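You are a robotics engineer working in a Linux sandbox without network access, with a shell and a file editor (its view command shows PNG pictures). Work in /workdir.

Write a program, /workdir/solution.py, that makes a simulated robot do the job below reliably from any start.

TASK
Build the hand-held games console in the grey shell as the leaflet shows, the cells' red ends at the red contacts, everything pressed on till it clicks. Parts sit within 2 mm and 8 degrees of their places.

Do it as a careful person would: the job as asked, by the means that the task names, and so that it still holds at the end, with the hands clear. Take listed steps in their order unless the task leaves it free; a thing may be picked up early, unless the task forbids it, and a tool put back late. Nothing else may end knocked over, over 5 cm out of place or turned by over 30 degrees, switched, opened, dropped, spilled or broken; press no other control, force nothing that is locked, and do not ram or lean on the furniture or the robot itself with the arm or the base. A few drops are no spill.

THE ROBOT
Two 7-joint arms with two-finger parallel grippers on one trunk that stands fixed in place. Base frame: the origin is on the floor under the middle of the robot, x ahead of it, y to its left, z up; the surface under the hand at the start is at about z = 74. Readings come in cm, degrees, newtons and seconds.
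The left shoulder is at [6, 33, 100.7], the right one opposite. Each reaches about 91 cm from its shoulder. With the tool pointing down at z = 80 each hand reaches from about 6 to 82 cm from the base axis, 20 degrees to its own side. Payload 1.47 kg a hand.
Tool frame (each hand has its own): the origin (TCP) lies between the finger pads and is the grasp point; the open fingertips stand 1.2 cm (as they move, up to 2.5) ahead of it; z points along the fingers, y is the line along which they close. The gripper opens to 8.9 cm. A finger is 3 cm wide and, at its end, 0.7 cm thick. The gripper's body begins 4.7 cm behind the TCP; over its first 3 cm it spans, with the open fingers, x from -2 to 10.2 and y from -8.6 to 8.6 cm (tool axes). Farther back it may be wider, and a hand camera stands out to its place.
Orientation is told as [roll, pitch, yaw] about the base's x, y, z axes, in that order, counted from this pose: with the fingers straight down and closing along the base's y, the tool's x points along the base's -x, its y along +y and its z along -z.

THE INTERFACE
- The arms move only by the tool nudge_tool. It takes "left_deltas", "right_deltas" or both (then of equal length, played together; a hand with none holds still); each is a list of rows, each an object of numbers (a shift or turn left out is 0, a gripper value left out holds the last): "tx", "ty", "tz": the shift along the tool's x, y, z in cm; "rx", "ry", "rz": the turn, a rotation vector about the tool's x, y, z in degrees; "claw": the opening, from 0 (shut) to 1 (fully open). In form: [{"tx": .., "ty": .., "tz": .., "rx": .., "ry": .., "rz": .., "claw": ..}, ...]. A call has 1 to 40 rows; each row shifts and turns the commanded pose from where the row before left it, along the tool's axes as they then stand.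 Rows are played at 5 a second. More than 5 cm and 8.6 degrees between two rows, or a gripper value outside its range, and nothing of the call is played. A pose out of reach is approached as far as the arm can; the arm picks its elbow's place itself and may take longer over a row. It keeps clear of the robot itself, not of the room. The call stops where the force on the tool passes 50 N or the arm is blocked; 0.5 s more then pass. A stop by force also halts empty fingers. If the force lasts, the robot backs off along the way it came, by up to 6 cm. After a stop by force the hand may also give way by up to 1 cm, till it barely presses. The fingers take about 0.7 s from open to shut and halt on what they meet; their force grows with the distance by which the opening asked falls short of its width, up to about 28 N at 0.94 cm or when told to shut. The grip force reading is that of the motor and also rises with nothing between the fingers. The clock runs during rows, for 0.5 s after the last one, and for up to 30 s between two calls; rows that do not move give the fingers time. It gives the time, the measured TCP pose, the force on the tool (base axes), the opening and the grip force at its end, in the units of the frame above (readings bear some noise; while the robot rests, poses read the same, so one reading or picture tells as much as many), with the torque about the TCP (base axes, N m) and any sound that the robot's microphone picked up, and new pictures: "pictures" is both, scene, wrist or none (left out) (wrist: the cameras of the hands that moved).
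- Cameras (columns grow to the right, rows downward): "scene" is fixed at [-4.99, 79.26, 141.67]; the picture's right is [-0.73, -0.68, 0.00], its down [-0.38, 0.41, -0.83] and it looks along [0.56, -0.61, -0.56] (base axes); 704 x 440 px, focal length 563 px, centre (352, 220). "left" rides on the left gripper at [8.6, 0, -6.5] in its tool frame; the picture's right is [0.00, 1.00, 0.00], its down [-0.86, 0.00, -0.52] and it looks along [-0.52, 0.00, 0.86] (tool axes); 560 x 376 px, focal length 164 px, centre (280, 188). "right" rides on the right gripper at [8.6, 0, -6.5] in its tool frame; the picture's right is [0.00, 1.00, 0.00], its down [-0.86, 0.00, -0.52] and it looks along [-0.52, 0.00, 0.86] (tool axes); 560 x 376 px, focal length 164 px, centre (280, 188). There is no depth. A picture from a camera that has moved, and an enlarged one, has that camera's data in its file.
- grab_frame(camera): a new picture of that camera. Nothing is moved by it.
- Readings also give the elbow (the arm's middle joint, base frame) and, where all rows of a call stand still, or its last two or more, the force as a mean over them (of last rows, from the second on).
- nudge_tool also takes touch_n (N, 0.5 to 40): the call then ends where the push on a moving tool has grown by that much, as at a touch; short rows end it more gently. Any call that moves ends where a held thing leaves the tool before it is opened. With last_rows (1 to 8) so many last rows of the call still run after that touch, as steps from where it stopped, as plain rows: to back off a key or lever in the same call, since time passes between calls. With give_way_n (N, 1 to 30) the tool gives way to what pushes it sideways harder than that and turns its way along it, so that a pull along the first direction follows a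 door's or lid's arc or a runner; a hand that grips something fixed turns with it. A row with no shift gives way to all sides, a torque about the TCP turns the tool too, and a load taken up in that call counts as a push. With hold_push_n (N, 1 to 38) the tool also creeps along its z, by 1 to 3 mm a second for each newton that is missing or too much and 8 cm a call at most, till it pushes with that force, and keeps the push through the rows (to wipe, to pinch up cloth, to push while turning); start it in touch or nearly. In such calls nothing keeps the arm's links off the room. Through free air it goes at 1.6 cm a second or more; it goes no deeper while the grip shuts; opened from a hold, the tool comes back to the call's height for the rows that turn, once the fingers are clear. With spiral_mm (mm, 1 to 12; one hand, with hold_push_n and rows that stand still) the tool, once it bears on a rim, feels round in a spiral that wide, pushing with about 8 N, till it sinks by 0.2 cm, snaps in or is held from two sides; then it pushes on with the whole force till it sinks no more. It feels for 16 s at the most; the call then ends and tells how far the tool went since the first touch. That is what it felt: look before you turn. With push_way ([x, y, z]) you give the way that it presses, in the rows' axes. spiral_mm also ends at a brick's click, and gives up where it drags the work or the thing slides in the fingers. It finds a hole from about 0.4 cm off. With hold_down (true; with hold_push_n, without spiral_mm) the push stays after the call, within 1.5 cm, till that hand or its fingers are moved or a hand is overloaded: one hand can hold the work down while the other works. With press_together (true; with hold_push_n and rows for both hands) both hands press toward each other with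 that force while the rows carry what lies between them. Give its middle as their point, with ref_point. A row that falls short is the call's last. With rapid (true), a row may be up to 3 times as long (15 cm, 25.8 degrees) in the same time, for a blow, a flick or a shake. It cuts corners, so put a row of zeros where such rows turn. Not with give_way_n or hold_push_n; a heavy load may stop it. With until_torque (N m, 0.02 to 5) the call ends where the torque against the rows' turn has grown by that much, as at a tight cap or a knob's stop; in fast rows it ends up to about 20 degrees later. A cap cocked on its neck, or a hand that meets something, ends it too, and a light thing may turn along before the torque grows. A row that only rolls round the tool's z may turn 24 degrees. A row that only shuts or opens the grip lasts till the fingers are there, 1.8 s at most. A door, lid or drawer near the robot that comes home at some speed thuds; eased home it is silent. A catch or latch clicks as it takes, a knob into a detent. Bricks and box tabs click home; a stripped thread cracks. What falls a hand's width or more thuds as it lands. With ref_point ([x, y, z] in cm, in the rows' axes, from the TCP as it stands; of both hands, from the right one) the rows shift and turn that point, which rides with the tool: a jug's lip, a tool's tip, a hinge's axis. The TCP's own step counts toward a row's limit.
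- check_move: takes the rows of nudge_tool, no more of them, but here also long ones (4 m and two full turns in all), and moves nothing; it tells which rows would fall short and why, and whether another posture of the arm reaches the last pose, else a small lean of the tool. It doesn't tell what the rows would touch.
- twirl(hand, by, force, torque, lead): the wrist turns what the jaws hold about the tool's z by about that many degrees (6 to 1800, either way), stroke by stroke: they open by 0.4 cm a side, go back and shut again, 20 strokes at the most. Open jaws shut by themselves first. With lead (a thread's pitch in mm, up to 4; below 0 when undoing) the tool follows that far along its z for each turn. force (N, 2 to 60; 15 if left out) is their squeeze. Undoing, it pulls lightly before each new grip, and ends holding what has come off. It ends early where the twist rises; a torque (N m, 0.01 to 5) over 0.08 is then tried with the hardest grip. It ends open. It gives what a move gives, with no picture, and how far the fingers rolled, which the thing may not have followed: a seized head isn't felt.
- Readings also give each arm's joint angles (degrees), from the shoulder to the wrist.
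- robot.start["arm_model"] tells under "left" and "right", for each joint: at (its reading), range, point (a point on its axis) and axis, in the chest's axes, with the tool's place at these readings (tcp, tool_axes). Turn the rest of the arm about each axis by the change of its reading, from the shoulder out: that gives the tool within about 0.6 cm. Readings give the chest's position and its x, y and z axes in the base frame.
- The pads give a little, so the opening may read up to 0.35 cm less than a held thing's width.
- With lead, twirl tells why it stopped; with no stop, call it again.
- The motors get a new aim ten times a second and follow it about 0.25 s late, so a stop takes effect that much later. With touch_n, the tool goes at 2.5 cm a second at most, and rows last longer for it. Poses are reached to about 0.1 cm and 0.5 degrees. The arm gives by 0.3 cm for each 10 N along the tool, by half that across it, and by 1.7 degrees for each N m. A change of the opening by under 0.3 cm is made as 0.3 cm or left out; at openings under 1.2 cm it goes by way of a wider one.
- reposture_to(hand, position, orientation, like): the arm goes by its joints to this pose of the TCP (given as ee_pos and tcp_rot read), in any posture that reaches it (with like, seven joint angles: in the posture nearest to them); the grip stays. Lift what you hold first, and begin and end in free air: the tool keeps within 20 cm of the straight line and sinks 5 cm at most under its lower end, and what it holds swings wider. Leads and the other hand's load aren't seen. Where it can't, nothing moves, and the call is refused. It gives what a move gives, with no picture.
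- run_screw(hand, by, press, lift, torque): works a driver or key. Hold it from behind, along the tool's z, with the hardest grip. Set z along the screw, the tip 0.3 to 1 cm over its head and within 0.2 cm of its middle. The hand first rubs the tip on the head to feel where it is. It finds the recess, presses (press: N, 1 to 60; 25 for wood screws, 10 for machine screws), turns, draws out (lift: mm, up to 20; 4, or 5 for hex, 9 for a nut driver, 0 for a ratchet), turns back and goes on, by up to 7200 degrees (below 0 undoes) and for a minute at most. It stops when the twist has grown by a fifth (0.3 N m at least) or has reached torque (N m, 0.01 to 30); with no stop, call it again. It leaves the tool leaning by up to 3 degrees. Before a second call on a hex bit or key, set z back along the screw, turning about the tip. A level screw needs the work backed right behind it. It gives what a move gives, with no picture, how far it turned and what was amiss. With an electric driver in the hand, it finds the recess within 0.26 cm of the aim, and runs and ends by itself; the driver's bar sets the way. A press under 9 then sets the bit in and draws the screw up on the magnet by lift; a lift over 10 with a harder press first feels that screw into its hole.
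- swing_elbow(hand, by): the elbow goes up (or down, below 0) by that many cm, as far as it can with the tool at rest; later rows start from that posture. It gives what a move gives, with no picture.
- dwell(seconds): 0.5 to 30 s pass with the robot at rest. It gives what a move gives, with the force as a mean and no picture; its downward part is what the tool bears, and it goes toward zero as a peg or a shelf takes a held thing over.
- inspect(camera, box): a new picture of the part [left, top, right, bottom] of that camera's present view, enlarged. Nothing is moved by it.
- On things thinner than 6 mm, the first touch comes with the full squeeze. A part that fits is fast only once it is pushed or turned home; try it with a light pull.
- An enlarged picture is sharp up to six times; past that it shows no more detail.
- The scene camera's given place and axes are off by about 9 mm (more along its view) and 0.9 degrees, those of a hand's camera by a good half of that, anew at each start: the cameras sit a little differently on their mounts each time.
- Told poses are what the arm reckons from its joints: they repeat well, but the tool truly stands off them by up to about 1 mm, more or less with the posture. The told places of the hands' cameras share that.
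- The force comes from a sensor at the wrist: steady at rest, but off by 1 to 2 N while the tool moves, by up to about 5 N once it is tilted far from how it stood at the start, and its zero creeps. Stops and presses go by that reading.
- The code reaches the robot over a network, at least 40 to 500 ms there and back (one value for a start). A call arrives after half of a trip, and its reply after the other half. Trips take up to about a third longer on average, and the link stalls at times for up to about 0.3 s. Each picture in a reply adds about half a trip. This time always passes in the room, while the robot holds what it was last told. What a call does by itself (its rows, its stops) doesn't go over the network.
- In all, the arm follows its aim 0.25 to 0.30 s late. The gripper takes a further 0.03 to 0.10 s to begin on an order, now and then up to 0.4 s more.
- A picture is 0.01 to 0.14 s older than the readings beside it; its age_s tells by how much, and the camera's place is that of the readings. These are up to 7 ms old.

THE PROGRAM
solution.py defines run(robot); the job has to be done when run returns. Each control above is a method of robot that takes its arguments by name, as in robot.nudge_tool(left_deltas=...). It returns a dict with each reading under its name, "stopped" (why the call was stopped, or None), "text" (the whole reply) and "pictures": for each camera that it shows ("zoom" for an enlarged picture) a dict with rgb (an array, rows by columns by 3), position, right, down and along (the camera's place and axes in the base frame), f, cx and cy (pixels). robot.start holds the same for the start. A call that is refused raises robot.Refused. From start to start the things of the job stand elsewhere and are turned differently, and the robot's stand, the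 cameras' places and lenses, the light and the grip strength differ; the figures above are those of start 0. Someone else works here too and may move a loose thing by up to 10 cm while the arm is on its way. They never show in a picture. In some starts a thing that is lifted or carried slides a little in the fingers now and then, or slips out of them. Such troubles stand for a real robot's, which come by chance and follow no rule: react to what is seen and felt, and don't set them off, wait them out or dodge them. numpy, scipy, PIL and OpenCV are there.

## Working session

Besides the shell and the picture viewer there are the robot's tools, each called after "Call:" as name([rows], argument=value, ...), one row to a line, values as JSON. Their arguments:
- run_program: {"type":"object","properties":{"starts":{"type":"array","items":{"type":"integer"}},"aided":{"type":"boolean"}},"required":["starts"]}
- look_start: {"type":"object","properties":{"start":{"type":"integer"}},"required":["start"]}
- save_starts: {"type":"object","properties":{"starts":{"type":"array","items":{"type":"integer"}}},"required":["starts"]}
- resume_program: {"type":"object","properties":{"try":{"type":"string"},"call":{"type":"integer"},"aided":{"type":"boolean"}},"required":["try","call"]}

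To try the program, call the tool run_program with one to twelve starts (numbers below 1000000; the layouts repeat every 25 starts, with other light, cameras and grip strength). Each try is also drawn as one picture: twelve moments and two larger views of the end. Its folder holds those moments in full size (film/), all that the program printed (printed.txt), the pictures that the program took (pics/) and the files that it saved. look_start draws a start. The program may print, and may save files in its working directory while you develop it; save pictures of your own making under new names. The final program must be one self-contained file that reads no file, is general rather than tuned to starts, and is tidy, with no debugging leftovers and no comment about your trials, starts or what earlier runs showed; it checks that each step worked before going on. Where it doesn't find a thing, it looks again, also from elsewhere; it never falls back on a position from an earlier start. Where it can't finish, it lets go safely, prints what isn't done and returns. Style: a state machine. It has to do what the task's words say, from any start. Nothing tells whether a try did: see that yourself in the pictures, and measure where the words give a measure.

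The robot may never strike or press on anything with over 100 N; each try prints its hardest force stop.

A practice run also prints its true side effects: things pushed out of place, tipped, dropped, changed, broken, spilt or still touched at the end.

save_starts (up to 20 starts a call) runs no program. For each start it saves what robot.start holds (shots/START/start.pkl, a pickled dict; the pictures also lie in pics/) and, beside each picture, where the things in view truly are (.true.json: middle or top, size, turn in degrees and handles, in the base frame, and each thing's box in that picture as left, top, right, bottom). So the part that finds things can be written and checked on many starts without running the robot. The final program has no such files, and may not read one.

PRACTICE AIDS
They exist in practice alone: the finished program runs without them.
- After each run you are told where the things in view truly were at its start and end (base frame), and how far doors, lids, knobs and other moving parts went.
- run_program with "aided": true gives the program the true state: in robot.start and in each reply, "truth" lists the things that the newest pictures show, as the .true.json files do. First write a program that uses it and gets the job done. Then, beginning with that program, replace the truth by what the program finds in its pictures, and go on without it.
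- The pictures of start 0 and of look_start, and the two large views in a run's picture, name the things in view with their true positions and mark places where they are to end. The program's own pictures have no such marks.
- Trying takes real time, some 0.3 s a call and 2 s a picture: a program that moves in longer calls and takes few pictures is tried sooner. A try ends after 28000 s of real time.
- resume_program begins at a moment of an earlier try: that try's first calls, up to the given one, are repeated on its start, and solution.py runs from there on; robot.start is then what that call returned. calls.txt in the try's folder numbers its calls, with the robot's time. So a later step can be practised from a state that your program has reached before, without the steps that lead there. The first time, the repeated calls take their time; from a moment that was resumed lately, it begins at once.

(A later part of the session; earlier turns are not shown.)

```bash
cd /workdir && cat src/00_head* src/10_geom* src/20_body* src/30_parts*
```

```text
"""Builds the hand-held games console in its grey shell, in the leaflet's order."""
import itertools
import math
from collections import namedtuple

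import cv2
import numpy as np
from numpy.linalg import inv, norm
from scipy import ndimage
from scipy.spatial.transform import Rotation as Rot


# ---------------------------------------------------------------- geometry

def frame(at=(0, 0, 0), turn=None):
    T = np.eye(4)
    T[:3, 3] = at
    if turn is not None:
        T[:3, :3] = turn
    return T


def spin(axis, degrees):
    return frame(turn=Rot.from_euler(axis, degrees, degrees=True).as_matrix())


def shift(x=0.0, y=0.0, z=0.0):
    return frame((x, y, z))


def twist(d):
    return frame(d[:3], Rot.from_rotvec(d[3:]).as_matrix())


def carry(T, points):
    return np.asarray(points, float) @ T[:3, :3].T + T[:3, 3]


def heading(v):
    return math.degrees(math.atan2(v[1], v[0]))


def angle_between(A, B):
    return math.degrees(Rot.from_matrix(A[:3, :3].T @ B[:3, :3]).magnitude())


def wrap(degrees):
    return (degrees + 180) % 360 - 180


# ---------------------------------------------------------------- solid models

# An upright prism with rounded corners. wall > 0 makes it hollow. Letters in edges name the
# lines that show: t(op rim), b(ottom rim), s(ides), i(nner top rim).
Prism = namedtuple("Prism", "x y hx hy r z0 z1 edges wall", defaults=("ts", 0.0))
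FACETS = np.array([(math.cos(a), math.sin(a)) for a in np.arange(8) * math.pi / 8])
CORNERS = np.array([(1, 1), (-1, 1), (-1, -1), (1, -1)])


def rod(x, y, r, z0, z1, edges="ts"):
    return Prism(x, y, r, r, r, z0, z1, edges)


def outline(hx, hy, r, step):
    """Points round a rounded rectangle, and the outward normals there."""
    points, normals = [], []
    centres = CORNERS * (hx - r, hy - r)
    for k in range(4):
        n = int(max(r * math.pi / 2 / step, 4)) if r > 0.14 else 0
        for a in (k + (np.arange(n) + 0.5) / max(n, 1)) * math.pi / 2:
            normals.append((math.cos(a), math.sin(a)))
            points.append(centres[k] + r * np.array(normals[-1]))
        side = np.round((-math.sin(k * math.pi / 2), math.cos(k * math.pi / 2)))
        run = centres[(k + 1) % 4] - centres[k]
        n = math.ceil(norm(run) / step - 0.01)
        for t in (np.arange(n) + 0.5) / max(n, 1):
            normals.append(side)
            points.append(centres[k] + r * side + t * run)
    return np.array(points), np.array(normals)


def corners(p):
    """Points that span a prism."""
    a = np.radians([0, 30, 60, 90])
    arc = np.c_[np.cos(a), np.sin(a)] * p.r + (p.hx - p.r, p.hy - p.r)
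    plan = np.unique(np.vstack([arc * c for c in CORNERS]).round(3), axis=0) + (p.x, p.y)
    return np.vstack([np.c_[plan, np.full(len(plan), z)] for z in {p.z0, p.z1}])


class Body:
    """Prisms that give edge points for fitting and that hide what lies behind them."""

    def __init__(self, prisms, step=0.3, keep=None):
        self.prisms, self.step, self.keep = prisms, step, keep
        rims = []
        for k, p in enumerate(prisms):
            for letter, z, inset in (("t", p.z1, 0), ("b", p.z0, 0), ("i", p.z1, p.wall)):
                if letter in p.edges:
                    xy, n = outline(p.hx - inset, p.hy - inset, max(p.r - inset, 0), step)
                    one = np.ones(len(xy))
                    rims.append(np.c_[xy + (p.x, p.y), z * one, -n[:, 1], n[:, 0], 0 * one, k * one, ord(letter) * one])
        self.rims = np.vstack(rims) if rims else np.zeros((0, 8))
        s = np.array([p[:7] + (p.wall,) for p in prisms if p.z1 - p.z0 > 0.03])
        mid = np.c_[s[:, :2] @ FACETS.T, (s[:, 5] + s[:, 6]) / 2]
        core = (s[:, 2:4] - s[:, 4:5]) @ np.abs(FACETS.T)
        self.hollow = s[:, 7] > 0
        self.outer = mid, np.c_[core + 0.97 * s[:, 4:5] - 0.015, (s[:, 6] - s[:, 5]) / 2 - 0.01]
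        cavity = np.c_[core + s[:, 4:5] - s[:, 7:8] + 0.015, np.full(len(s), 99.0)]
        self.inner = mid[self.hollow], cavity[self.hollow]

    def edges(self, eye):
        """Edge points and their tangents, with the sides as they stand out for this eye."""
        rows = [self.rims]
        for k, p in enumerate(self.prisms):
            if "s" not in p.edges:
                continue
            n = max(2, int((p.z1 - p.z0) / self.step * (2 if p.r == p.hx else 1)))
            z = p.z0 + (np.arange(n) + 0.5) / n * (p.z1 - p.z0)
            for corner, side in itertools.product(CORNERS, (1, -1)):
                centre = corner * (p.hx - p.r, p.hy - p.r) + (p.x, p.y)
                v = eye[:2] - centre
                if norm(v) > p.r + 0.3:
                    a = math.atan2(v[1], v[0]) + side * math.acos(p.r / norm(v))
                    c, s = math.cos(a), math.sin(a)
                    if c * corner[0] > 0 and s * corner[1] > 0:
                        rows.append([(centre[0] + p.r * c, centre[1] + p.r * s, h, 0, 0, 1, k, 0) for h in z])
        rows = np.vstack(rows)
        return rows[self.keep(rows)] if self.keep else rows

    def hides(self, points, eye):
        start = np.c_[points[:, :2] @ FACETS.T, points[:, 2]].astype("f")
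        ray = np.r_[FACETS @ eye[:2], eye[2]].astype("f") - start
        rate = 1 / np.where(np.abs(ray) < 1e-6, 1e-6, ray)[:, None]

        def span(mid, half):
            t, w = (mid.astype("f") - start[:, None]) * rate, half.astype("f") * np.abs(rate)
            return (t - w).max(2).clip(0, None), (t + w).min(2).clip(None, 1)

        enter, leave = span(*self.outer)
        hit = enter < leave
        if self.hollow.any():
            a, b = span(*self.inner)
            hit[:, self.hollow] &= (enter[:, self.hollow] < a) | (leave[:, self.hollow] > b)
        return hit.any(1)


# ---------------------------------------------------------------- the kit

def ring(x, y, r, z):
    return rod(x, y, r, z, z, "t")


class Kind:
    """A sort of part: its shape, its colours (main colour first) and the ways it can rest on a table."""

    def __init__(self, prisms, paint, turn=360, lying=None, step=0.2):
        self.body, self.turn = Body(prisms, step), turn
        self.paint = [(colours.split(), [corners(p) for p in patches]) for colours, patches in paint.items()]
        self.hull = np.vstack([corners(p) for p in prisms])
        self.height, self.radius = self.hull[:, 2].max(), norm(self.hull[:, :2], axis=1).max()
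        self.stances = {"upright": np.eye(4)}
        if lying:
            self.stances["lying"] = self.resting(spin("y", lying))

    def resting(self, turn):
        points = carry(turn, self.hull)
        return frame(-np.r_[(points.min(0) + points.max(0))[:2] / 2, points[:, 2].min()]) @ turn


def shell_kind():
    prisms, posts = [], [(4.2, 3.4), (-4.2, 3.4), (3.9, 0), (-3.9, 0)]
    prisms += [Prism(0, 1.7, 5.5, 2.9, 0.5, 0, 2.25, "tb", 0.4), Prism(0, 1.7, 5.28, 2.68, 0.28, 2.25, 2.56, "ti", 0.18)]
    for x in (-8.5, 8.5):
        prisms += [Prism(x, 0, 2.8, 4.6, 1, 0, 2.25, "tbs", 0.4), Prism(x, 0, 2.57, 4.37, 0.78, 2.25, 2.56, "ti", 0.17)]
        posts += [(x + 1.6, 3.3), (x - 1.6, 3.3), (x + 1.3, -3.3), (x - 1.3, -3.3)]
    floor = [Prism(x, 0, 0.4, 2.81, 0, 0.22, 0.22, "t") for x in (-8.5, 8.5)]
    return Kind(prisms + floor + [rod(x, y, 0.345, 0.2, 2.25, "t") for x, y in posts], {"dark": prisms}, step=0.3)


def key_board_kind(colour, side, switches):
    board, stick = Prism(0, 0, 2.2, 3.9, 0.4, 0, 0.15, "tb"), rod(0, 2.2, 0.24, 1.5, 2.55, "s")
    headers = [Prism(x, 1.4, 0.13, 1.09, 0, 0.15, 1) for x in (-2.01, 2.01)]
    box, ball = Prism(0, 2.2, 0.8, 0.8, 0, 0.15, 1.16, "tbs"), ring(0, 2.2, 0.58, 1.2)
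    keys = [Prism(x, y, 0.57, 0.57, 0, 0.15, 0.45, "tb") for x, y in switches]
    stems = [rod(x, y, 0.235, 0.5, 1, "s") for x, y in switches]
    holes = [ring(1.6 * side, 3.3, 0.19, 0.15), ring(-1.3 * side, -3.3, 0.19, 0.15)]
    return Kind([board, box, ball, stick, *headers, *keys, *stems, *holes],
                {colour: [board], "light dark cream orange red": [box, *keys], "dark cream yellow": [*headers, ball, stick]})


def main_board_kind():
    board, ports = Prism(0, 0, 4.8, 2.3, 0.4, 0, 0.15, "tb"), [Prism(3.1, y, 0.72, 0.66, 0, 0.15, 0.82, "tb") for y in (0.8, -0.8)]
    sockets = [Prism(0, 1.3, 1.81, 0.42, 0, 0.15, 0.74, "tbs"), Prism(-0.4, -1.3, 1.41, 0.42, 0, 0.15, 0.74, "tbs")]
    return Kind([board, *ports, *sockets, ring(-4.2, 1.7, 0.19, 0.15), ring(3.9, -1.7, 0.19, 0.15)],
                {"green": [board], "dark green cream yellow": sockets, "light dark": ports})


def module_kind():
    board, sink = Prism(0, 0, 2, 1.8, 0.2, 0.55, 0.68, "tb"), Prism(0.4, 0, 1.1, 1.1, 0, 0.68, 1.35)
    return Kind([board, sink, Prism(-1.39, 0, 0.4, 0.65, 0, 0.68, 0.78, "t")], {"blue": [board], "light dark": [sink]}, step=0.12)


def cover_kind(colour, *holes):
    lid, holes = Prism(0, 0, 2.8, 4.6, 1, 0, 1.85, "tbs"), [ring(x, y, r, 1.85) for x, y, r in holes]
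    return Kind([lid, *holes], {colour: [lid], "table dark green": holes})


def plain_kind(colour, prisms, **options):
    return Kind(prisms, {colour: prisms}, **options)


def button_kind(colour):
    return plain_kind(colour, [rod(0, 0, 0.785, 0, 0.65, "tbs"), rod(0, 0, 0.65, 0.65, 1.72), rod(0, 0, 0.5, 1.72, 1.9, "t")],
                      turn=0, lying=97, step=0.1)


def cell_kind():
    can, tip = rod(0, 0, 0.92, -3.25, 2.39, "tbs"), rod(0, 0, 0.92, 2.39, 3.15)
    kind = Kind([can, tip], {"teal": [can], "red": [tip]}, turn=0, lying=90, step=0.15)
    del kind.stances["upright"]
    return kind


KINDS = dict(
    shell=shell_kind(), cell=cell_kind(), main=main_board_kind(), module=module_kind(),
    white=key_board_kind("light", -1, [(0, -1.6)]), purple=key_board_kind("purple", 1, [(0.9, -0.7), (-0.9, -2.1)]),
    yellow=button_kind("yellow"), red=button_kind("red"),
    pad=plain_kind("dark", [rod(0, 0, 1.59, 0, 0.63, "tbs"), rod(0, 0, 1.35, 0.63, 1.54), Prism(0, 0, 1.15, 0.385, 0, 1.55, 1.9, "t"),
                            Prism(0, 0, 0.385, 1.15, 0, 1.55, 1.9, "t")], turn=90, step=0.12),
    orange=cover_kind("orange", (0, 2.2, 0.725), (0, -1.6, 1.43)),
    cream=cover_kind("cream light", (0, 2.2, 0.725), (0.9, -0.7, 0.725), (-0.9, -2.1, 0.725)),
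    screen=plain_kind("dark", [Prism(0, 0, 5.5, 2.9, 0.5, 0, 1.86, "tbs"), Prism(0, 0, 4.65, 2.42, 0, 1.88, 1.88, "t"),
                               Prism(0, 0, 4.48, 2.26, 0, 1.88, 1.88, "t")], turn=180),
    cap=plain_kind("dark", [rod(0, 0, 0.98, 0, 0.1, "b"), rod(0, 0, 0.95, 0.92, 1.52, "tbs"), rod(0, 0, 0.83, 1.52, 1.64, "t")],
                   turn=0, step=0.1),
    rest=plain_kind("light teal red", [Prism(0, 0, 4.2, 2.8, 0, 0, 0.4, "tb")], turn=180))

# How a part is taken as it rests in its mounting stance: turns of the hand (0 closes along y), middle and width of the grip,
# height of the fingertips, their least height when the hand leans, and how far the grip may slide along the part.
Grip = namedtuple("Grip", "turns x y width tip floor slide", defaults=(0.0,))
ALONG_Y, ALONG_X, ANY_WAY = (0, 180), (90, 270), tuple(range(0, 360, 15))
GRIPS = dict(
    shell=Grip(ALONG_Y, 0, 1.7, 5.8, 0.8, 0.3), cell=Grip(ALONG_Y, 0, 0, 1.84, 0.42, 0.15, 1.0),
    main=Grip(ALONG_Y, -0.2, 0, 3.44, 0.3, 0.2, 0.9), module=Grip(ALONG_Y, 0.2, 0, 2.2, 0.8, 0.74, 0.9),
    white=Grip(ALONG_X, 0, 1.2, 4.28, 0.42, 0.2, 0.9), purple=Grip(ALONG_X, 0, 1.2, 4.28, 0.42, 0.2, 0.9),
    yellow=Grip(ANY_WAY, 0, 0, 1.3, 0.8, 0.3), red=Grip(ANY_WAY, 0, 0, 1.3, 0.8, 0.3), pad=Grip(ANY_WAY, 0, 0, 2.7, 0.78, 0.3),
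    orange=Grip(ALONG_X, 0, 0, 5.6, 0.6, 0.15, 2.0), cream=Grip(ALONG_X, 0, 0, 5.6, 0.6, 0.15, 2.0),
    screen=Grip(ALONG_Y, 0, 0, 5.8, 0.6, 0.15, 2.5), cap=Grip(ANY_WAY, 0, 0, 1.9, 0.55, 0.2))
LYING_BUTTON = [Grip(ALONG_Y, -0.4, 0, 1.57, 0.2, 0.1, 0.7), Grip(ALONG_X, 0, 0, 1.95, 0.2, 0.12, 0.7)]

# The leaflet's steps: what goes in, on which part, where on that part, and how far above its seat it first meets something.
Step = namedtuple("Step", "title kind parent seat entry")
STEPS = [
    Step("left cell", "cell", "shell", shift(-8.5, 0, 0.28) @ spin("z", 90), 2.3),
    Step("right cell", "cell", "shell", shift(8.5, 0, 0.28) @ spin("z", 90), 2.3),
    Step("main board", "main", "shell", shift(0, 1.7, 2.25), 0.55),
    Step("computer module", "module", "main", shift(0, 0, 0.2), 0.55),
    Step("white key board", "white", "shell", shift(-8.5, 0, 2.25), 0.55),
    Step("purple key board", "purple", "shell", shift(8.5, 0, 2.25), 0.55),
    Step("yellow button", "yellow", "purple", shift(-0.9, -2.1, 0.5), 0.6),
    Step("red button", "red", "purple", shift(0.9, -0.7, 0.5), 0.6),
    Step("direction pad", "pad", "white", shift(0, -1.6, 0.5), 0.6),
    Step("orange grip cover", "orange", "shell", shift(-8.5, 0, 2.25), 2.7),
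    Step("cream grip cover", "cream", "shell", shift(8.5, 0, 2.25), 2.7),
    Step("screen cover", "screen", "shell", shift(0, 1.7, 2.25), 1.9),
    Step("left thumb cap", "cap", "white", shift(0, 2.2, 1.95), 0.7),
    Step("right thumb cap", "cap", "purple", shift(0, 2.2, 1.95), 0.7)]
```

```bash
cd /workdir && cat src/40_fit* src/45_find*
```

```text
# ---------------------------------------------------------------- pictures and edge fitting

class View:
    """A picture with its camera pose (axes: right, down, along)."""

    def __init__(self, picture, correction=np.eye(4)):
        axes = np.array([picture["right"], picture["down"], picture["along"]]).T
        self.told = frame(picture["position"], Rot.from_matrix(axes).as_matrix())
        self.pose = self.told @ correction
        self.f, self.centre = picture["f"], np.array([picture["cx"], picture["cy"]]) - 0.5
        self.rgb = picture["rgb"]
        self.size = np.array(self.rgb.shape[1::-1])
        r, g, b = np.log(cv2.GaussianBlur(self.rgb.astype("f"), (0, 0), 0.8) + 12).transpose(2, 0, 1)
        self.tones = np.dstack([(r + g + b) / 3, 2.5 * (g - r), 2.5 * (g - b)])
        self.grain = max(float(np.median(norm(self.tones[2::3, 2::3] - self.tones[2::3, :-2:3], axis=2))) / 2, 0.004)
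        self.blinds, self.table, self.labels = [], None, None

    def project(self, points):
        v = (points - self.pose[:3, 3]) @ self.pose[:3, :3]
        return v[..., :2] / np.maximum(v[..., 2:], 0.1) * self.f + self.centre, v[..., 2]

    def shows(self, points, blinds=(), margin=3):
        uv, depth = self.project(points)
        ok = (depth > 1) & (uv > margin).all(1) & (uv < self.size - 1 - margin).all(1)
        for body, pose in [*self.blinds, *blinds]:
            if ok.any():
                back = inv(pose)
                ok[ok] = ~body.hides(carry(back, points[ok]), carry(back, self.pose[:3, 3]))
        return ok


class Edges:
    """How strong an edge the picture has across each visible edge point of a body."""

    def __init__(self, view, body, pose, reach, blinds=()):
        rows = body.edges(carry(inv(pose), view.pose[:3, 3]))
        points = carry(pose, rows[:, :3])
        ok = view.shows(points, [(body, pose), *blinds])
        self.rows, self.points = rows[ok], points[ok]
        self.count = len(self.points)
        if not self.count:
            return
        self.uv, depth = view.project(self.points)
        along = view.project(self.points + 0.01 * self.rows[:, 3:6] @ pose[:3, :3].T)[0] - self.uv
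        along /= norm(along, axis=1)[:, None] + 1e-9
        self.normal = along[:, ::-1] * (1, -1)
        slope = np.c_[self.normal * view.f, -(self.normal * (self.uv - view.centre)).sum(1)] / depth[:, None]
        self.slope = slope @ view.pose[:3, :3].T
        self.scale = float(np.median(norm(self.slope, axis=1)))
        self.half = int(np.clip(reach * self.scale, 5, 120))
        line = self.uv[:, None] + np.arange(-self.half - 2, self.half + 3)[:, None] * self.normal[:, None]
        profile = 0
        for side in (-3, -1.5, 0, 1.5, 3):
            at = (line + side * min(1, self.scale / 25) * along[:, None]).astype("f")
            profile = profile + cv2.remap(view.tones, at, None, cv2.INTER_LINEAR, borderMode=cv2.BORDER_REPLICATE) / 5
        rise = norm(profile[:, 2:] - profile[:, :-2], axis=2) / 2
        a, b, c = rise[:, :-2], rise[:, 1:-1], rise[:, 2:]
        self.strength = (b >= a) * (b > c) * b ** 2 / (b ** 2 + (2.5 * view.grain) ** 2)
        self.strength *= np.sqrt(b / (ndimage.maximum_filter1d(b, 9, axis=1) + 1e-9))
        self.strength[b < 1.3 * view.grain] = 0
        self.offset = np.arange(-self.half, self.half + 1) + (a - c) / np.minimum(2 * (a - 2 * b + c), -1e-9)

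    def jacobian(self, pivot):
        """Pixels that each point moves across its edge for a small twist in the pivot's axes."""
        axes = pivot[:3, :3]
        return np.c_[self.slope @ axes, np.cross(self.points - pivot[:3, 3], self.slope) @ axes]

    def match(self, moved, width):
        """Offset and weight of the likeliest edge for each point, once it has moved so far."""
        weight = self.strength * np.exp(-0.5 * ((self.offset - moved[:, None]) / width) ** 2)
        pick = np.arange(self.count), weight.argmax(1)
        return self.offset[pick], weight[pick]

    def search(self, jacobian, spans):
        """The twist on a grid within the spans that brings most points onto edges."""
        every = max(1, self.count // 260)
        jacobian = jacobian[::every]
        travel = spans * np.sqrt((jacobian ** 2).mean(0))
        pitch = 2.0
        while np.prod(2 * np.round(travel / pitch) + 1) > 16000:
            pitch *= 1.15
        grid = np.array(list(itertools.product(*[np.arange(-n, n + 1) * s / max(n, 1)
                                                 for s, n in zip(spans, np.round(travel / pitch))])), "f")
        k = np.arange(-int(2 * pitch), int(2 * pitch) + 1)
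        near = ndimage.grey_dilation(self.strength[::every], structure=-0.5 * (k[None] / pitch) ** 2, mode="constant")
        near = np.pad(near - 0.7 * near.mean(1, keepdims=True), ((0, 0), (1, 1))).astype("f")
        index = (grid @ jacobian.T.astype("f") + self.half + 1.5).astype(np.int32).clip(0, near.shape[1] - 1)
        score = near.ravel()[index + np.arange(len(near), dtype=np.int32) * near.shape[1]].mean(1)
        return grid[score.argmax()].astype(float), pitch


def settle(terms, stiffness, bias, widths):
    """Robust least squares over (edges, jacobian) terms, held toward bias by the stiffness."""
    step = np.zeros(len(stiffness))
    for width in widths:
        A, b = np.diag(stiffness), stiffness * bias
        for edges, jacobian in terms:
            offset, weight = edges.match(jacobian @ step, width)
            A, b = A + (jacobian.T * weight) @ jacobian, b + jacobian.T @ (weight * offset)
        step = np.linalg.solve(A, b)
    return step


Fit = namedtuple("Fit", "pose score count")


def fit(view, body, pose, pivot, spans, slack, blinds=()):
    """Moves the body onto the picture's edges, in the pivot's axes (cm and degrees).

    It is searched for within the spans; slack tells how far each way of moving is plausible.
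    """
    units = np.array([1, 1, 1, *[math.pi / 180] * 3])
    spans, stiffness = np.array(spans) * units, 4 / (np.array(slack) * units + 1e-6) ** 2
    edges = Edges(view, body, pose, 1.3 * norm(spans[:3]) + 4 * norm(spans[3:]), blinds)
    if edges.count < 10:
        return Fit(pose, 0.0, edges.count)
    total, pitch = edges.search(edges.jacobian(pivot), spans)
    for widths in ((pitch, pitch, 2.0, 1.5), (1.5, 1.2, 1.0, 1.0), ()):
        here = pivot @ twist(total)
        moved = here @ inv(pivot) @ pose
        edges = Edges(view, body, moved, 3 * pitch / edges.scale, blinds)
        if edges.count < 10:
            return Fit(pose, 0.0, edges.count)
        jacobian = edges.jacobian(frame(here[:3, 3], pivot[:3, :3]))
        total = total + settle([(edges, jacobian)], stiffness, -total, widths)
    return Fit(moved, float(edges.match(np.zeros(edges.count), 1.2)[1].mean()), edges.count)


# ---------------------------------------------------------------- finding parts by colour

# name, log(red / green), log(blue / green), log brightness (all against the table), spread of hue and of brightness
SWATCHES = [("table", 0, 0, -0.1, 0.04, 0.7), ("table", 0.015, 0.015, -0.75, 0.04, 0.35),
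            ("dark", 0.1, 0.125, -0.6, 0.045, 0.6), ("dark", 0.07, 0.08, -1.7, 0.08, 0.35), ("dark", 0.02, 0.26, -1.4, 0.07, 0.4),
            ("light", 0.135, 0.04, 0.2, 0.04, 0.45), ("light", 0.11, 0.08, 0.7, 0.04, 0.3), ("cream", 0.17, -0.06, 0.2, 0.04, 0.7),
            ("green", -0.2, -0.24, -0.7, 0.11, 0.7), ("green", -0.65, -0.45, -1, 0.18, 0.7),
            ("teal", -0.7, -0.02, -0.3, 0.17, 1), ("teal", -0.3, 0, -0.3, 0.08, 1),
            ("blue", -0.15, 0.65, -0.6, 0.2, 0.7), ("blue", 0, 0.38, -0.3, 0.1, 0.5),
            ("purple", 0.65, 0.95, -0.6, 0.22, 1), ("purple", 0.38, 0.5, -0.4, 0.12, 1),
            ("red", 1.15, 0.02, -0.5, 0.22, 1), ("red", 0.58, 0.05, -0.5, 0.12, 1),
            ("yellow", 0.31, -1.15, -0.2, 0.2, 1), ("yellow", 0.26, -0.55, -0.1, 0.11, 1),
            ("orange", 0.8, -1.05, -0.5, 0.2, 1), ("orange", 0.6, -0.5, -0.4, 0.13, 1)]
COLOURS = sorted({swatch[0] for swatch in SWATCHES}) + ["unseen"]
TABLE, UNSEEN = COLOURS.index("table"), COLOURS.index("unseen")


def hues(view):
    r, g, b = np.log(cv2.GaussianBlur(view.rgb.astype("f"), (0, 0), 1.0) + 6).transpose(2, 0, 1)
    return np.dstack([r - g, b - g, (r + g + b) / 3])


def table_hue(view):
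    """The commonest colour of a picture that shows mostly table."""
    pixels = hues(view)[::3, ::3].reshape(-1, 3)
    for width in (0.1, 0.04):
        pixels = pixels[norm(pixels[:, :2] - np.median(pixels[:, :2], 0), axis=1) < width]
    return np.median(pixels, 0)


def colour_labels(view):
    h = hues(view) - view.table.astype("f")
    plain = h[..., 2][norm(h[..., :2], axis=2) < 0.04]
    if plain.size > 5000:
        h[..., 2] -= np.median(plain)
    cost = [((h[..., 0] - u) ** 2 + (h[..., 1] - v) ** 2) / spread ** 2 + ((h[..., 2] - light) / span) ** 2 + 1.5 * math.log(spread)
            for _, u, v, light, spread, span in SWATCHES]
    return np.array([COLOURS.index(swatch[0]) for swatch in SWATCHES], "u1")[np.argmin(cost, 0)]


class Grid:
    """Square cells on a level plane; arrays over it are indexed by y, then x."""

    def __init__(self, low, high, pitch, z):
        self.low, self.pitch, self.z = np.array(low, float), pitch, z
        self.shape = tuple(np.ceil((np.array(high) - low) / pitch).astype(int)[::-1] + 1)

    def place(self, iy, ix):
        return np.stack([self.low[0] + self.pitch * ix, self.low[1] + self.pitch * iy, self.z + 0.0 * ix], -1)

    def cell(self, points):
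        index = np.round((points[..., :2] - self.low) / self.pitch).astype(int)
        return index[..., 1].clip(0, self.shape[0] - 1), index[..., 0].clip(0, self.shape[1] - 1)

    def colours(self, view):
        if view.labels is None:
            view.labels = colour_labels(view)
        points = self.place(*np.indices(self.shape)).reshape(-1, 3)
        ok = view.shows(points, margin=0)
        u, v = view.project(points[ok])[0].round().astype(int).T
        labels = np.full(len(points), UNSEEN, "u1")
        labels[ok] = view.labels[v, u]
        return labels.reshape(self.shape)

    def draw(self, kind, pose, eye):
        """The part's patches of paint, numbered from 1, as this eye sees them against the plane."""
        canvas = np.zeros(self.shape, "u1")
        for k, (_, patches) in enumerate(kind.paint, 1):
            for patch in patches:
                p = carry(pose, patch) - eye
                flat = eye[:2] + p[:, :2] * (self.z - eye[2]) / p[:, 2:]
                cv2.fillConvexPoly(canvas, cv2.convexHull(((flat - self.low) / self.pitch * 16).astype(np.int32)), k, shift=4)
        return canvas


def among(labels, colours):
    return np.isin(labels, [COLOURS.index(c) for c in colours]).astype("f")


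def grown(mask, cells):
    return cv2.dilate(mask.astype("u1"), cv2.getStructuringElement(cv2.MORPH_ELLIPSE, (2 * cells + 1,) * 2)) > 0


def blobs(view, grid, labels, kind, stance):
    """Places that hold about as much of the part's main colour as the part would."""
    reach = norm(carry(kind.stances[stance], kind.hull)[:, :2], axis=1).max()
    sigma = 0.6 * reach / grid.pitch
    probe = Grid((-3 * reach,) * 2, (3 * reach,) * 2, grid.pitch, 0)
    expected = cv2.GaussianBlur((probe.draw(kind, kind.stances[stance], np.array([0, 0, 25.0])) == 1).astype("f"), (0, 0), sigma).max()
    share = cv2.GaussianBlur(among(labels, kind.paint[0][0]), (0, 0), sigma, borderType=cv2.BORDER_CONSTANT) / expected
    peaks = (share == ndimage.maximum_filter(share, int(2 * sigma) + 1)) & (share > 0.3) & (share < min(2, 0.97 / expected))
    return [grid.place(*at) for at in np.argwhere(peaks)]


def match(view, kind, stance, seed, window):
    """The turns and places near the seed at which the part's colours fit best, as (score, place on the table)."""
    rest, eye = kind.stances[stance], view.pose[:3, 3]
    hull = carry(rest, kind.hull)
    reach, top = norm(hull[:, :2], axis=1).max(), hull[:, 2].max()
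    pitch, level = max(0.07, reach / 36), seed[2] + top / 2
    centre = eye[:2] + (seed[:2] - eye[:2]) * (level - eye[2]) / (seed[2] + 1 - eye[2])
    half = reach + 6 * pitch + 0.6 * top * norm(centre - eye[:2]) / (eye[2] - level)
    stamp, n = Grid(centre - half, centre + half, pitch, level), int(window / pitch)
    labels = Grid(stamp.low - n * pitch, centre + half + n * pitch, pitch, level).colours(view)
    masks = [among(labels, colours) + np.float32(0.55) * (labels == UNSEEN) for colours, _ in kind.paint]
    masks.insert(0, (1 + among(labels, ["table"]) - among(labels, kind.paint[0][0][:1])) / 2)
    found = []
    for yaw in np.arange(0, (kind.turn if stance == "upright" else 360) or 1, 6 if reach > 8 else 10):
        base = shift(*centre, seed[2]) @ spin("z", yaw)
        canvas = stamp.draw(kind, base @ rest, eye)
        regions = [grown(canvas, 5) & ~grown(canvas, 1)] + [canvas == k for k in range(1, len(masks))]
        weights = np.sqrt([region.sum() for region in regions])
        score = sum(w * np.log(cv2.matchTemplate(mask, region.astype("f"), cv2.TM_CCORR).clip(0, None) / w ** 2 + 0.03)
                    for mask, region, w in zip(masks, regions, weights) if w) / weights.sum()
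        iy, ix = np.unravel_index(score.argmax(), score.shape)
        found.append((math.exp(score.max()), yaw, shift((ix - n) * pitch, (iy - n) * pitch) @ base))
    best = max(found, key=lambda f: f[0])
    others = [f for f in found if abs(wrap(f[1] - best[1])) > 60 and f[0] > 0.93 * best[0]]
    return [(score, base) for score, _, base in [best] + sorted(others, key=lambda f: -f[0])[:1]]


Sighting = namedtuple("Sighting", "score kind stance base edge")


def trace(view, kind, stance, base, span, turn):
    """Fits the part's edges as it rests on the table, and gives its place there."""
    rest = kind.stances[stance]
    turn = turn if kind.turn or stance != "upright" else 0
    found = fit(view, kind.body, base @ rest, base, (span, span, 0, 0, 0, turn), (2 * span, 2 * span, 0, 0, 0, 2 * turn))
    return found._replace(pose=found.pose @ inv(rest))


def sightings(view, kinds, table, low=(15, -60), high=(105, 66)):
    """Everything in the picture that looks like one of these kinds."""
    grid = Grid(low, high, 0.25, table + 1)
    labels = grid.colours(view)
    rows, columns = np.nonzero(labels != UNSEEN)
    if not len(rows):
        return []
    grid = Grid(grid.place(rows.min(), columns.min())[:2], high, grid.pitch, grid.z)
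    labels, seen = labels[rows.min():rows.max() + 1, columns.min():columns.max() + 1], []
    for kind in kinds:
        for stance in kind.stances:
            for seed in blobs(view, grid, labels, kind, stance):
                for score, base in match(view, kind, stance, seed - (0, 0, 1), 0.7 + 0.35 * kind.radius):
                    if score > 0.55:
                        traced = trace(view, kind, stance, base, 0.25, 6)
                        seen.append(Sighting(score * traced.score ** 0.25, kind, stance, traced.pose, traced.score))
    return sorted(seen, key=lambda s: -s.score)
```

```bash
cd /workdir && cat src/50_arm* src/60_bench*
```

```text
# ---------------------------------------------------------------- arms

DOWN = spin("y", 180)
MOUNT = frame((8.6, 0, -6.5), Rot.from_matrix([[0, -0.856, -0.517], [1, 0, 0], [0, -0.517, 0.856]]).as_matrix())
SIDEWAYS = spin("x", 90)
FULL_GAP = 8.89


def tip_reach(gap):
    """How far the fingertips stand ahead of the TCP at this opening."""
    return math.sqrt(5.5 ** 2 - (gap / 2 - 0.9) ** 2) - 3.05


def finger_pair(gap, layers, **options):
    """Both fingers in SIDEWAYS axes, from layers of (half width, set-back, length, corner, inner, outer, edges)."""
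    prisms = []
    for half, back, length, corner, inner, outer, edges in layers:
        plan = 0, tip_reach(gap) - back - length / 2, half, length / 2, corner
        prisms += [Prism(*plan, gap / 2 + inner, gap / 2 + outer, edges),
                   Prism(*plan, -gap / 2 - outer, -gap / 2 - inner, edges.translate(str.maketrans("tb", "bt")))]
    return Body(prisms, **options)


def finger_outline(gap):
    return finger_pair(gap, [(1.465, 0.2, 6, 0.35, 0.01, 0.21, "bs"), (1.594, 0.09, 6, 0.4, 0.21, 0.704, "tbs"),
                             (0.807, 0.87, 6, 0.65, 0.704, 1.393, "ts")],
                       step=0.15, keep=lambda rows: rows[:, 1] > tip_reach(gap) - 3.6)


def gripper_blind(gap):
    return finger_pair(gap, [(1.7, 0, 6, 0.4, -0.06, 0.85, ""), (1, 0.7, 6, 0.5, 0, 1.55, ""), (2, 4.1, 6, 0, -0.3, 2.8, ""),
                             (2, 5.2, 6, 0, -2.5, 4.8, ""), (2.5, tip_reach(gap) + 4.2, 9, 0, -gap / 2, 9, "")])


class Chain:
    """Kinematics of one arm, kept with the elbow straight above the line from shoulder to wrist."""

    def __init__(self, model, chest):
        self.zero = np.radians(model["at"])
        self.points = np.array(model["point"]) + chest
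        self.axes = np.array(model["axis"]) / norm(model["axis"], axis=1)[:, None]
        self.cross = [np.cross(np.eye(3), a) for a in self.axes]
        self.home = frame(np.array(model["tcp"]) + chest, Rot.from_matrix(np.array(model["tool_axes"]).T).as_matrix())
        self.shoulder, self.sense = self.points[0], np.sign(self.axes[0, 2])

    def forward(self, joints):
        R, t, points, axes = np.eye(3), np.zeros(3), [], []
        for p, a, K, d in zip(self.points, self.axes, self.cross, np.radians(joints) - self.zero):
            points.append(R @ p + t)
            axes.append(R @ a)
            S = np.eye(3) + math.sin(d) * K + (1 - math.cos(d)) * K @ K
            R, t = R @ S, t + R @ (p - S @ p)
        return frame(t, R) @ self.home, np.array(points), np.array(axes)

    def bearing(self, point):
        return heading(point - self.shoulder)

    def split(self, pose):
        """A tool's lean (rotation vector) and its roll, 0 to 360 degrees from the camera facing the shoulder."""
        z = pose[:3, 2]
        axis = np.array([z[1], -z[0], 0])
        lean = axis / (norm(axis) + 1e-9) * math.acos(np.clip(-z[2], -1, 1))
        x = Rot.from_rotvec(-lean).apply(pose[:3, 0])
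        return lean, (heading(-x) - self.bearing(pose[:3, 3])) % 360

    def join(self, point, lean, roll):
        return frame(point, Rot.from_rotvec(lean).as_matrix()) @ spin("z", roll + self.bearing(point)) @ DOWN

    def solve(self, pose):
        roll = self.split(pose)[1]
        joints = np.array([self.sense * self.bearing(pose[:3, 3]), 25, 0, 100, 0, 55, self.sense * (180 - roll)])
        free = [0, 1, 3, 4, 5, 6]
        for _ in range(20):
            T, points, axes = self.forward(joints)
            error = np.r_[pose[:3, 3] - T[:3, 3], 20 * Rot.from_matrix(pose[:3, :3] @ T[:3, :3].T).as_rotvec()]
            if np.abs(error).max() < 0.05:
                return joints
            J = np.c_[np.cross(axes, T[:3, 3] - points), 20 * axes].T[:, free]
            step = np.degrees(np.linalg.solve(J.T @ J + 0.5 * np.eye(6), J.T @ error))
            joints[free] += step * min(1, 25 / np.abs(step).max())
        return None


class Hand:
    """One arm with its gripper and camera."""

    def __init__(self, robot, side):
        self.robot, self.side = robot, side
        self.chain = Chain(robot.start["arm_model"][side], np.array(robot.start["chest position"]))
        self.read(robot.start)
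        self.told_offset = robot.start["pictures"][side]["position"] - (self.pose @ MOUNT)[:3, 3]
        self.correction = np.eye(4)

    def read(self, reply):
        turn = Rot.from_euler("xyz", reply[self.side + "_tcp_rot"], degrees=True).as_matrix()
        self.pose = frame(reply[self.side + "_ee_pos"], turn) @ DOWN
        self.gap, self.joints = reply[self.side + "_finger_gap"], np.array(reply[self.side + "_joint angles"])
        self.force = np.array(reply[self.side + "_wrist_force"])
        self.reply = reply
        return reply

    def play(self, rows, **options):
        for k in range(0, len(rows), 40):
            if self.read(self.robot.nudge_tool(**{self.side + "_deltas": rows[k:k + 40]}, **options))["stopped"]:
                break
        return self.reply

    def rows(self, poses):
        rows, last = [], self.pose
        for pose in poses:
            step = inv(last) @ pose
            values = np.r_[step[:3, 3], Rot.from_matrix(step[:3, :3]).as_rotvec(degrees=True)]
            rows.append(dict(zip(("tx", "ty", "tz", "rx", "ry", "rz"), map(float, values))))
            last = pose
        return rows

    def line(self, start, goal, stride, turn):
        """Poses along a straight way, rolling the way round that the wrist allows."""
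        (lean0, roll0), (lean1, roll1) = self.chain.split(start), self.chain.split(goal)
        if angle_between(start, self.pose) < 3:
            wrist = 180 - self.chain.sense * self.joints[6]
            roll0 = wrist + wrap(roll0 - wrist)
        if angle_between(start, goal) < 12:
            roll1 = roll0 + wrap(roll1 - roll0)
        p0, p1 = start[:3, 3], goal[:3, 3]
        swing = abs(roll1 - roll0 + self.chain.bearing(p1) - self.chain.bearing(p0))
        tilt = math.degrees(norm(lean1 - lean0))
        n = math.ceil(max(norm(p1 - p0) / stride, tilt / 7, math.hypot(swing, tilt) / turn, 0.01))
        return [self.chain.join(p0 + t * (p1 - p0), lean0 + t * (lean1 - lean0), roll0 + t * (roll1 - roll0))
                for t in np.arange(1, n + 1) / n]

    def move(self, goal, stride=1.5, gap=None, **options):
        rows = self.rows(self.line(self.pose, goal, stride, 7.0))
        if gap is not None:
            rows[0]["claw"] = min(1.0, gap / FULL_GAP)
        return self.play(rows, **options)

    def travel(self, stops, gap=None):
        poses = [self.pose]
        for stop in stops:
            poses += self.line(poses[-1], stop, 4.8, 21.0)
        rows = self.rows(poses[1:])
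        if gap is not None:
            rows[min(2, len(rows) - 1)]["claw"] = min(1.0, gap / FULL_GAP)
        return self.play(rows + [{}], rapid=True)

    def grip(self, gap):
        return self.play([{"claw": min(1.0, gap / FULL_GAP)}])

    def repose(self, goal):
        turn = Rot.from_matrix((goal @ DOWN)[:3, :3]).as_euler("xyz", degrees=True)
        return self.read(self.robot.reposture_to(hand=self.side, position=goal[:3, 3].tolist(), orientation=turn.tolist(),
                                                 like=self.chain.solve(goal).tolist()))

    def snap(self, box):
        picture = self.robot.inspect(camera=self.side, box=[float(v) for v in box])["pictures"]["zoom"]
        view = View(dict(picture, position=picture["position"] - self.told_offset), self.correction)
        self.pose = view.told @ inv(MOUNT)
        view.blinds = [(gripper_blind(self.gap), self.pose @ SIDEWAYS)]
        return view

    def look(self, points, margin=0.0):
        """A picture enlarged to hold these points."""
        v = carry(inv(self.pose @ MOUNT @ self.correction), points)
        depth = np.maximum(v[:, 2:], 1)
        uv, pad = 164 * v[:, :2] / depth + (280, 188), 164 * margin / depth
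        low, high = (uv - pad).min(0).clip(0, (560, 376)), (uv + pad).max(0).clip(0, (560, 376))
        half = np.array([280, 188]) * max(((high - low) / (560, 376)).max(), 1 / 6)
        middle = ((low + high) / 2).clip(half, (560, 376) - half)
        return self.snap([*middle - half, *middle + half])

    def calibrate(self):
        """Finds how the camera sits on its mount from the outline of the open fingers."""
        view = self.snap((125, 140, 435, 348))
        view.blinds, pose = [], self.pose @ SIDEWAYS
        found = fit(view, finger_outline(self.gap), pose, view.pose, (1.8, 1.8, 1.8, 0, 0, 0), (2, 2, 2, 0.35, 0.35, 0.35))
        if found.score > 0.5:
            self.correction = inv(view.told) @ pose @ inv(found.pose) @ view.pose
        return found.score > 0.5


# ---------------------------------------------------------------- what stands where

class Thing:
    """One part. It rests in a stance on a base (its place and turn); once it is built in, fixed is that base in the shell's axes."""

    def __init__(self, name):
        self.name, self.kind = name, KINDS[name]
        self.mounting = "lying" if name == "cell" else "upright"
        self.stance, self.base, self.fixed = self.mounting, None, None

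    @property
    def rest(self):
        return self.kind.stances[self.stance]

    def blocks(self, base=None):
        """Upright blocks that hold it: middle, x axis, half sizes, corner radius and top."""
        base, prisms = self.base if base is None else base, self.kind.body.prisms
        if self.stance != "upright":
            high = carry(self.rest, self.kind.hull).max(0)
            prisms = [Prism(0, 0, high[0], high[1], 0, 0, high[2])]
        p = np.array([prism[:7] for prism in prisms])
        tops = carry(base, p[:, [0, 1, 6]])
        return np.c_[tops[:, :2], np.tile(base[:2, 0] / norm(base[:2, 0]), (len(p), 1)), p[:, 2:5], tops[:, 2]]

    def footprint(self):
        """Points all over its underside, in the axes of its base."""
        high = carry(self.rest, self.kind.hull).max(0)
        x, y = np.meshgrid(*[np.linspace(-h, h, int(2 * h) + 2) for h in high[:2]])
        return np.c_[x.ravel(), y.ravel(), np.zeros(x.size)]


def distances(points, blocks):
    """How far each point is from the nearest of the blocks."""
    if not len(blocks):
        return np.full(len(points), 99.0)
    dx, dy = points[:, :1] - blocks[:, 0], points[:, 1:2] - blocks[:, 1]
    u = np.abs(dx * blocks[:, 2] + dy * blocks[:, 3]) - blocks[:, 4] + blocks[:, 6]
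    v = np.abs(dy * blocks[:, 2] - dx * blocks[:, 3]) - blocks[:, 5] + blocks[:, 6]
    beside = np.hypot(u.clip(0), v.clip(0)) + np.maximum(u, v).clip(None, 0) - blocks[:, 6]
    return np.maximum(beside, 2 * (points[:, 2:] - blocks[:, 7])).min(1)


class Bench:
    """The table, its parts, and a relief of all else that stands on or round it."""

    def __init__(self, level):
        self.level = level
        self.things = [Thing(name) for name in ["shell"] + [step.kind for step in STEPS] + ["rest"]]
        self.shell = self.things[0]
        self.grid = Grid((15, -62), (110, 80), 0.25, level)
        self.relief, self.inland = np.zeros(self.grid.shape), np.zeros(self.grid.shape)

    def named(self, name):
        return next(thing for thing in self.things if thing.name == name)

    def loose(self):
        return [thing for thing in self.things if thing.fixed is None and thing is not self.shell]

    def place_shell(self, base):
        self.shell.base = base
        for thing in self.things:
            if thing.fixed is not None:
                thing.base = base @ thing.fixed

    def blocks(self, *skip):
        return np.vstack([np.zeros((0, 8))] + [t.blocks() for t in self.things if t.base is not None and t not in skip])

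    def assign(self, seen, things):
        """Gives each of the things its best sighting that no other thing stands on, large ones first."""
        for thing in things:
            thing.base = None
        for thing in sorted(things, key=lambda t: (t.name == "rest", -t.kind.radius)):
            mates = [t for t in self.things if {t.name, thing.name} == {"cell", "rest"}]
            blocks = self.blocks(*mates)
            for sighting in seen:
                spot = np.r_[sighting.base[:2, 3], self.level][None]
                if sighting.kind is thing.kind and sighting.score > 0.62 and distances(spot, blocks)[0] > 0.3:
                    thing.stance, thing.base = sighting.stance, sighting.base
                    break

    def chart(self, views):
        """Whatever is neither table nor part counts as rising from its near edge, as the leaflet does."""
        table, other = np.zeros((2, *self.grid.shape), bool)
        for view in views:
            labels, parts = self.grid.colours(view), np.zeros(self.grid.shape, bool)
            for thing in self.things:
                if thing.base is not None:
                    parts |= self.grid.draw(thing.kind, thing.base @ thing.rest, view.pose[:3, 3]) > 0
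            table |= ndimage.binary_opening(labels == TABLE, iterations=3)
            other |= (labels != TABLE) & (labels != UNSEEN) & ~grown(parts, 4)
        for thing in self.things:
            if thing.base is not None:
                table |= grown(self.grid.draw(thing.kind, thing.base @ thing.rest, thing.base[:3, 3] + (0, 0, 99)), 2)
        free = ~ndimage.binary_opening(~table, iterations=3)
        self.inland = ndimage.distance_transform_edt(np.pad(free, 1))[1:-1, 1:-1] * self.grid.pitch
        x = self.grid.place(*np.indices(self.grid.shape))[..., 0]
        solid = ~free & ((free.cumsum(1) > 20) | ~free.any(1, keepdims=True))
        start = np.where(solid, x, 999).min(1)
        start = ndimage.grey_erosion(start, structure=-0.3 * self.grid.pitch * np.abs(np.arange(-24, 25)))
        self.relief = ndimage.maximum_filter(np.where(solid, np.clip(1.8 * (x - start[:, None]), 3, 28), 0), 7)

    def clears(self, points):
        """Whether the points are above the table and all that is not a part."""
        return (points[:, 2] > self.level + self.relief[self.grid.cell(points)]).all()
```

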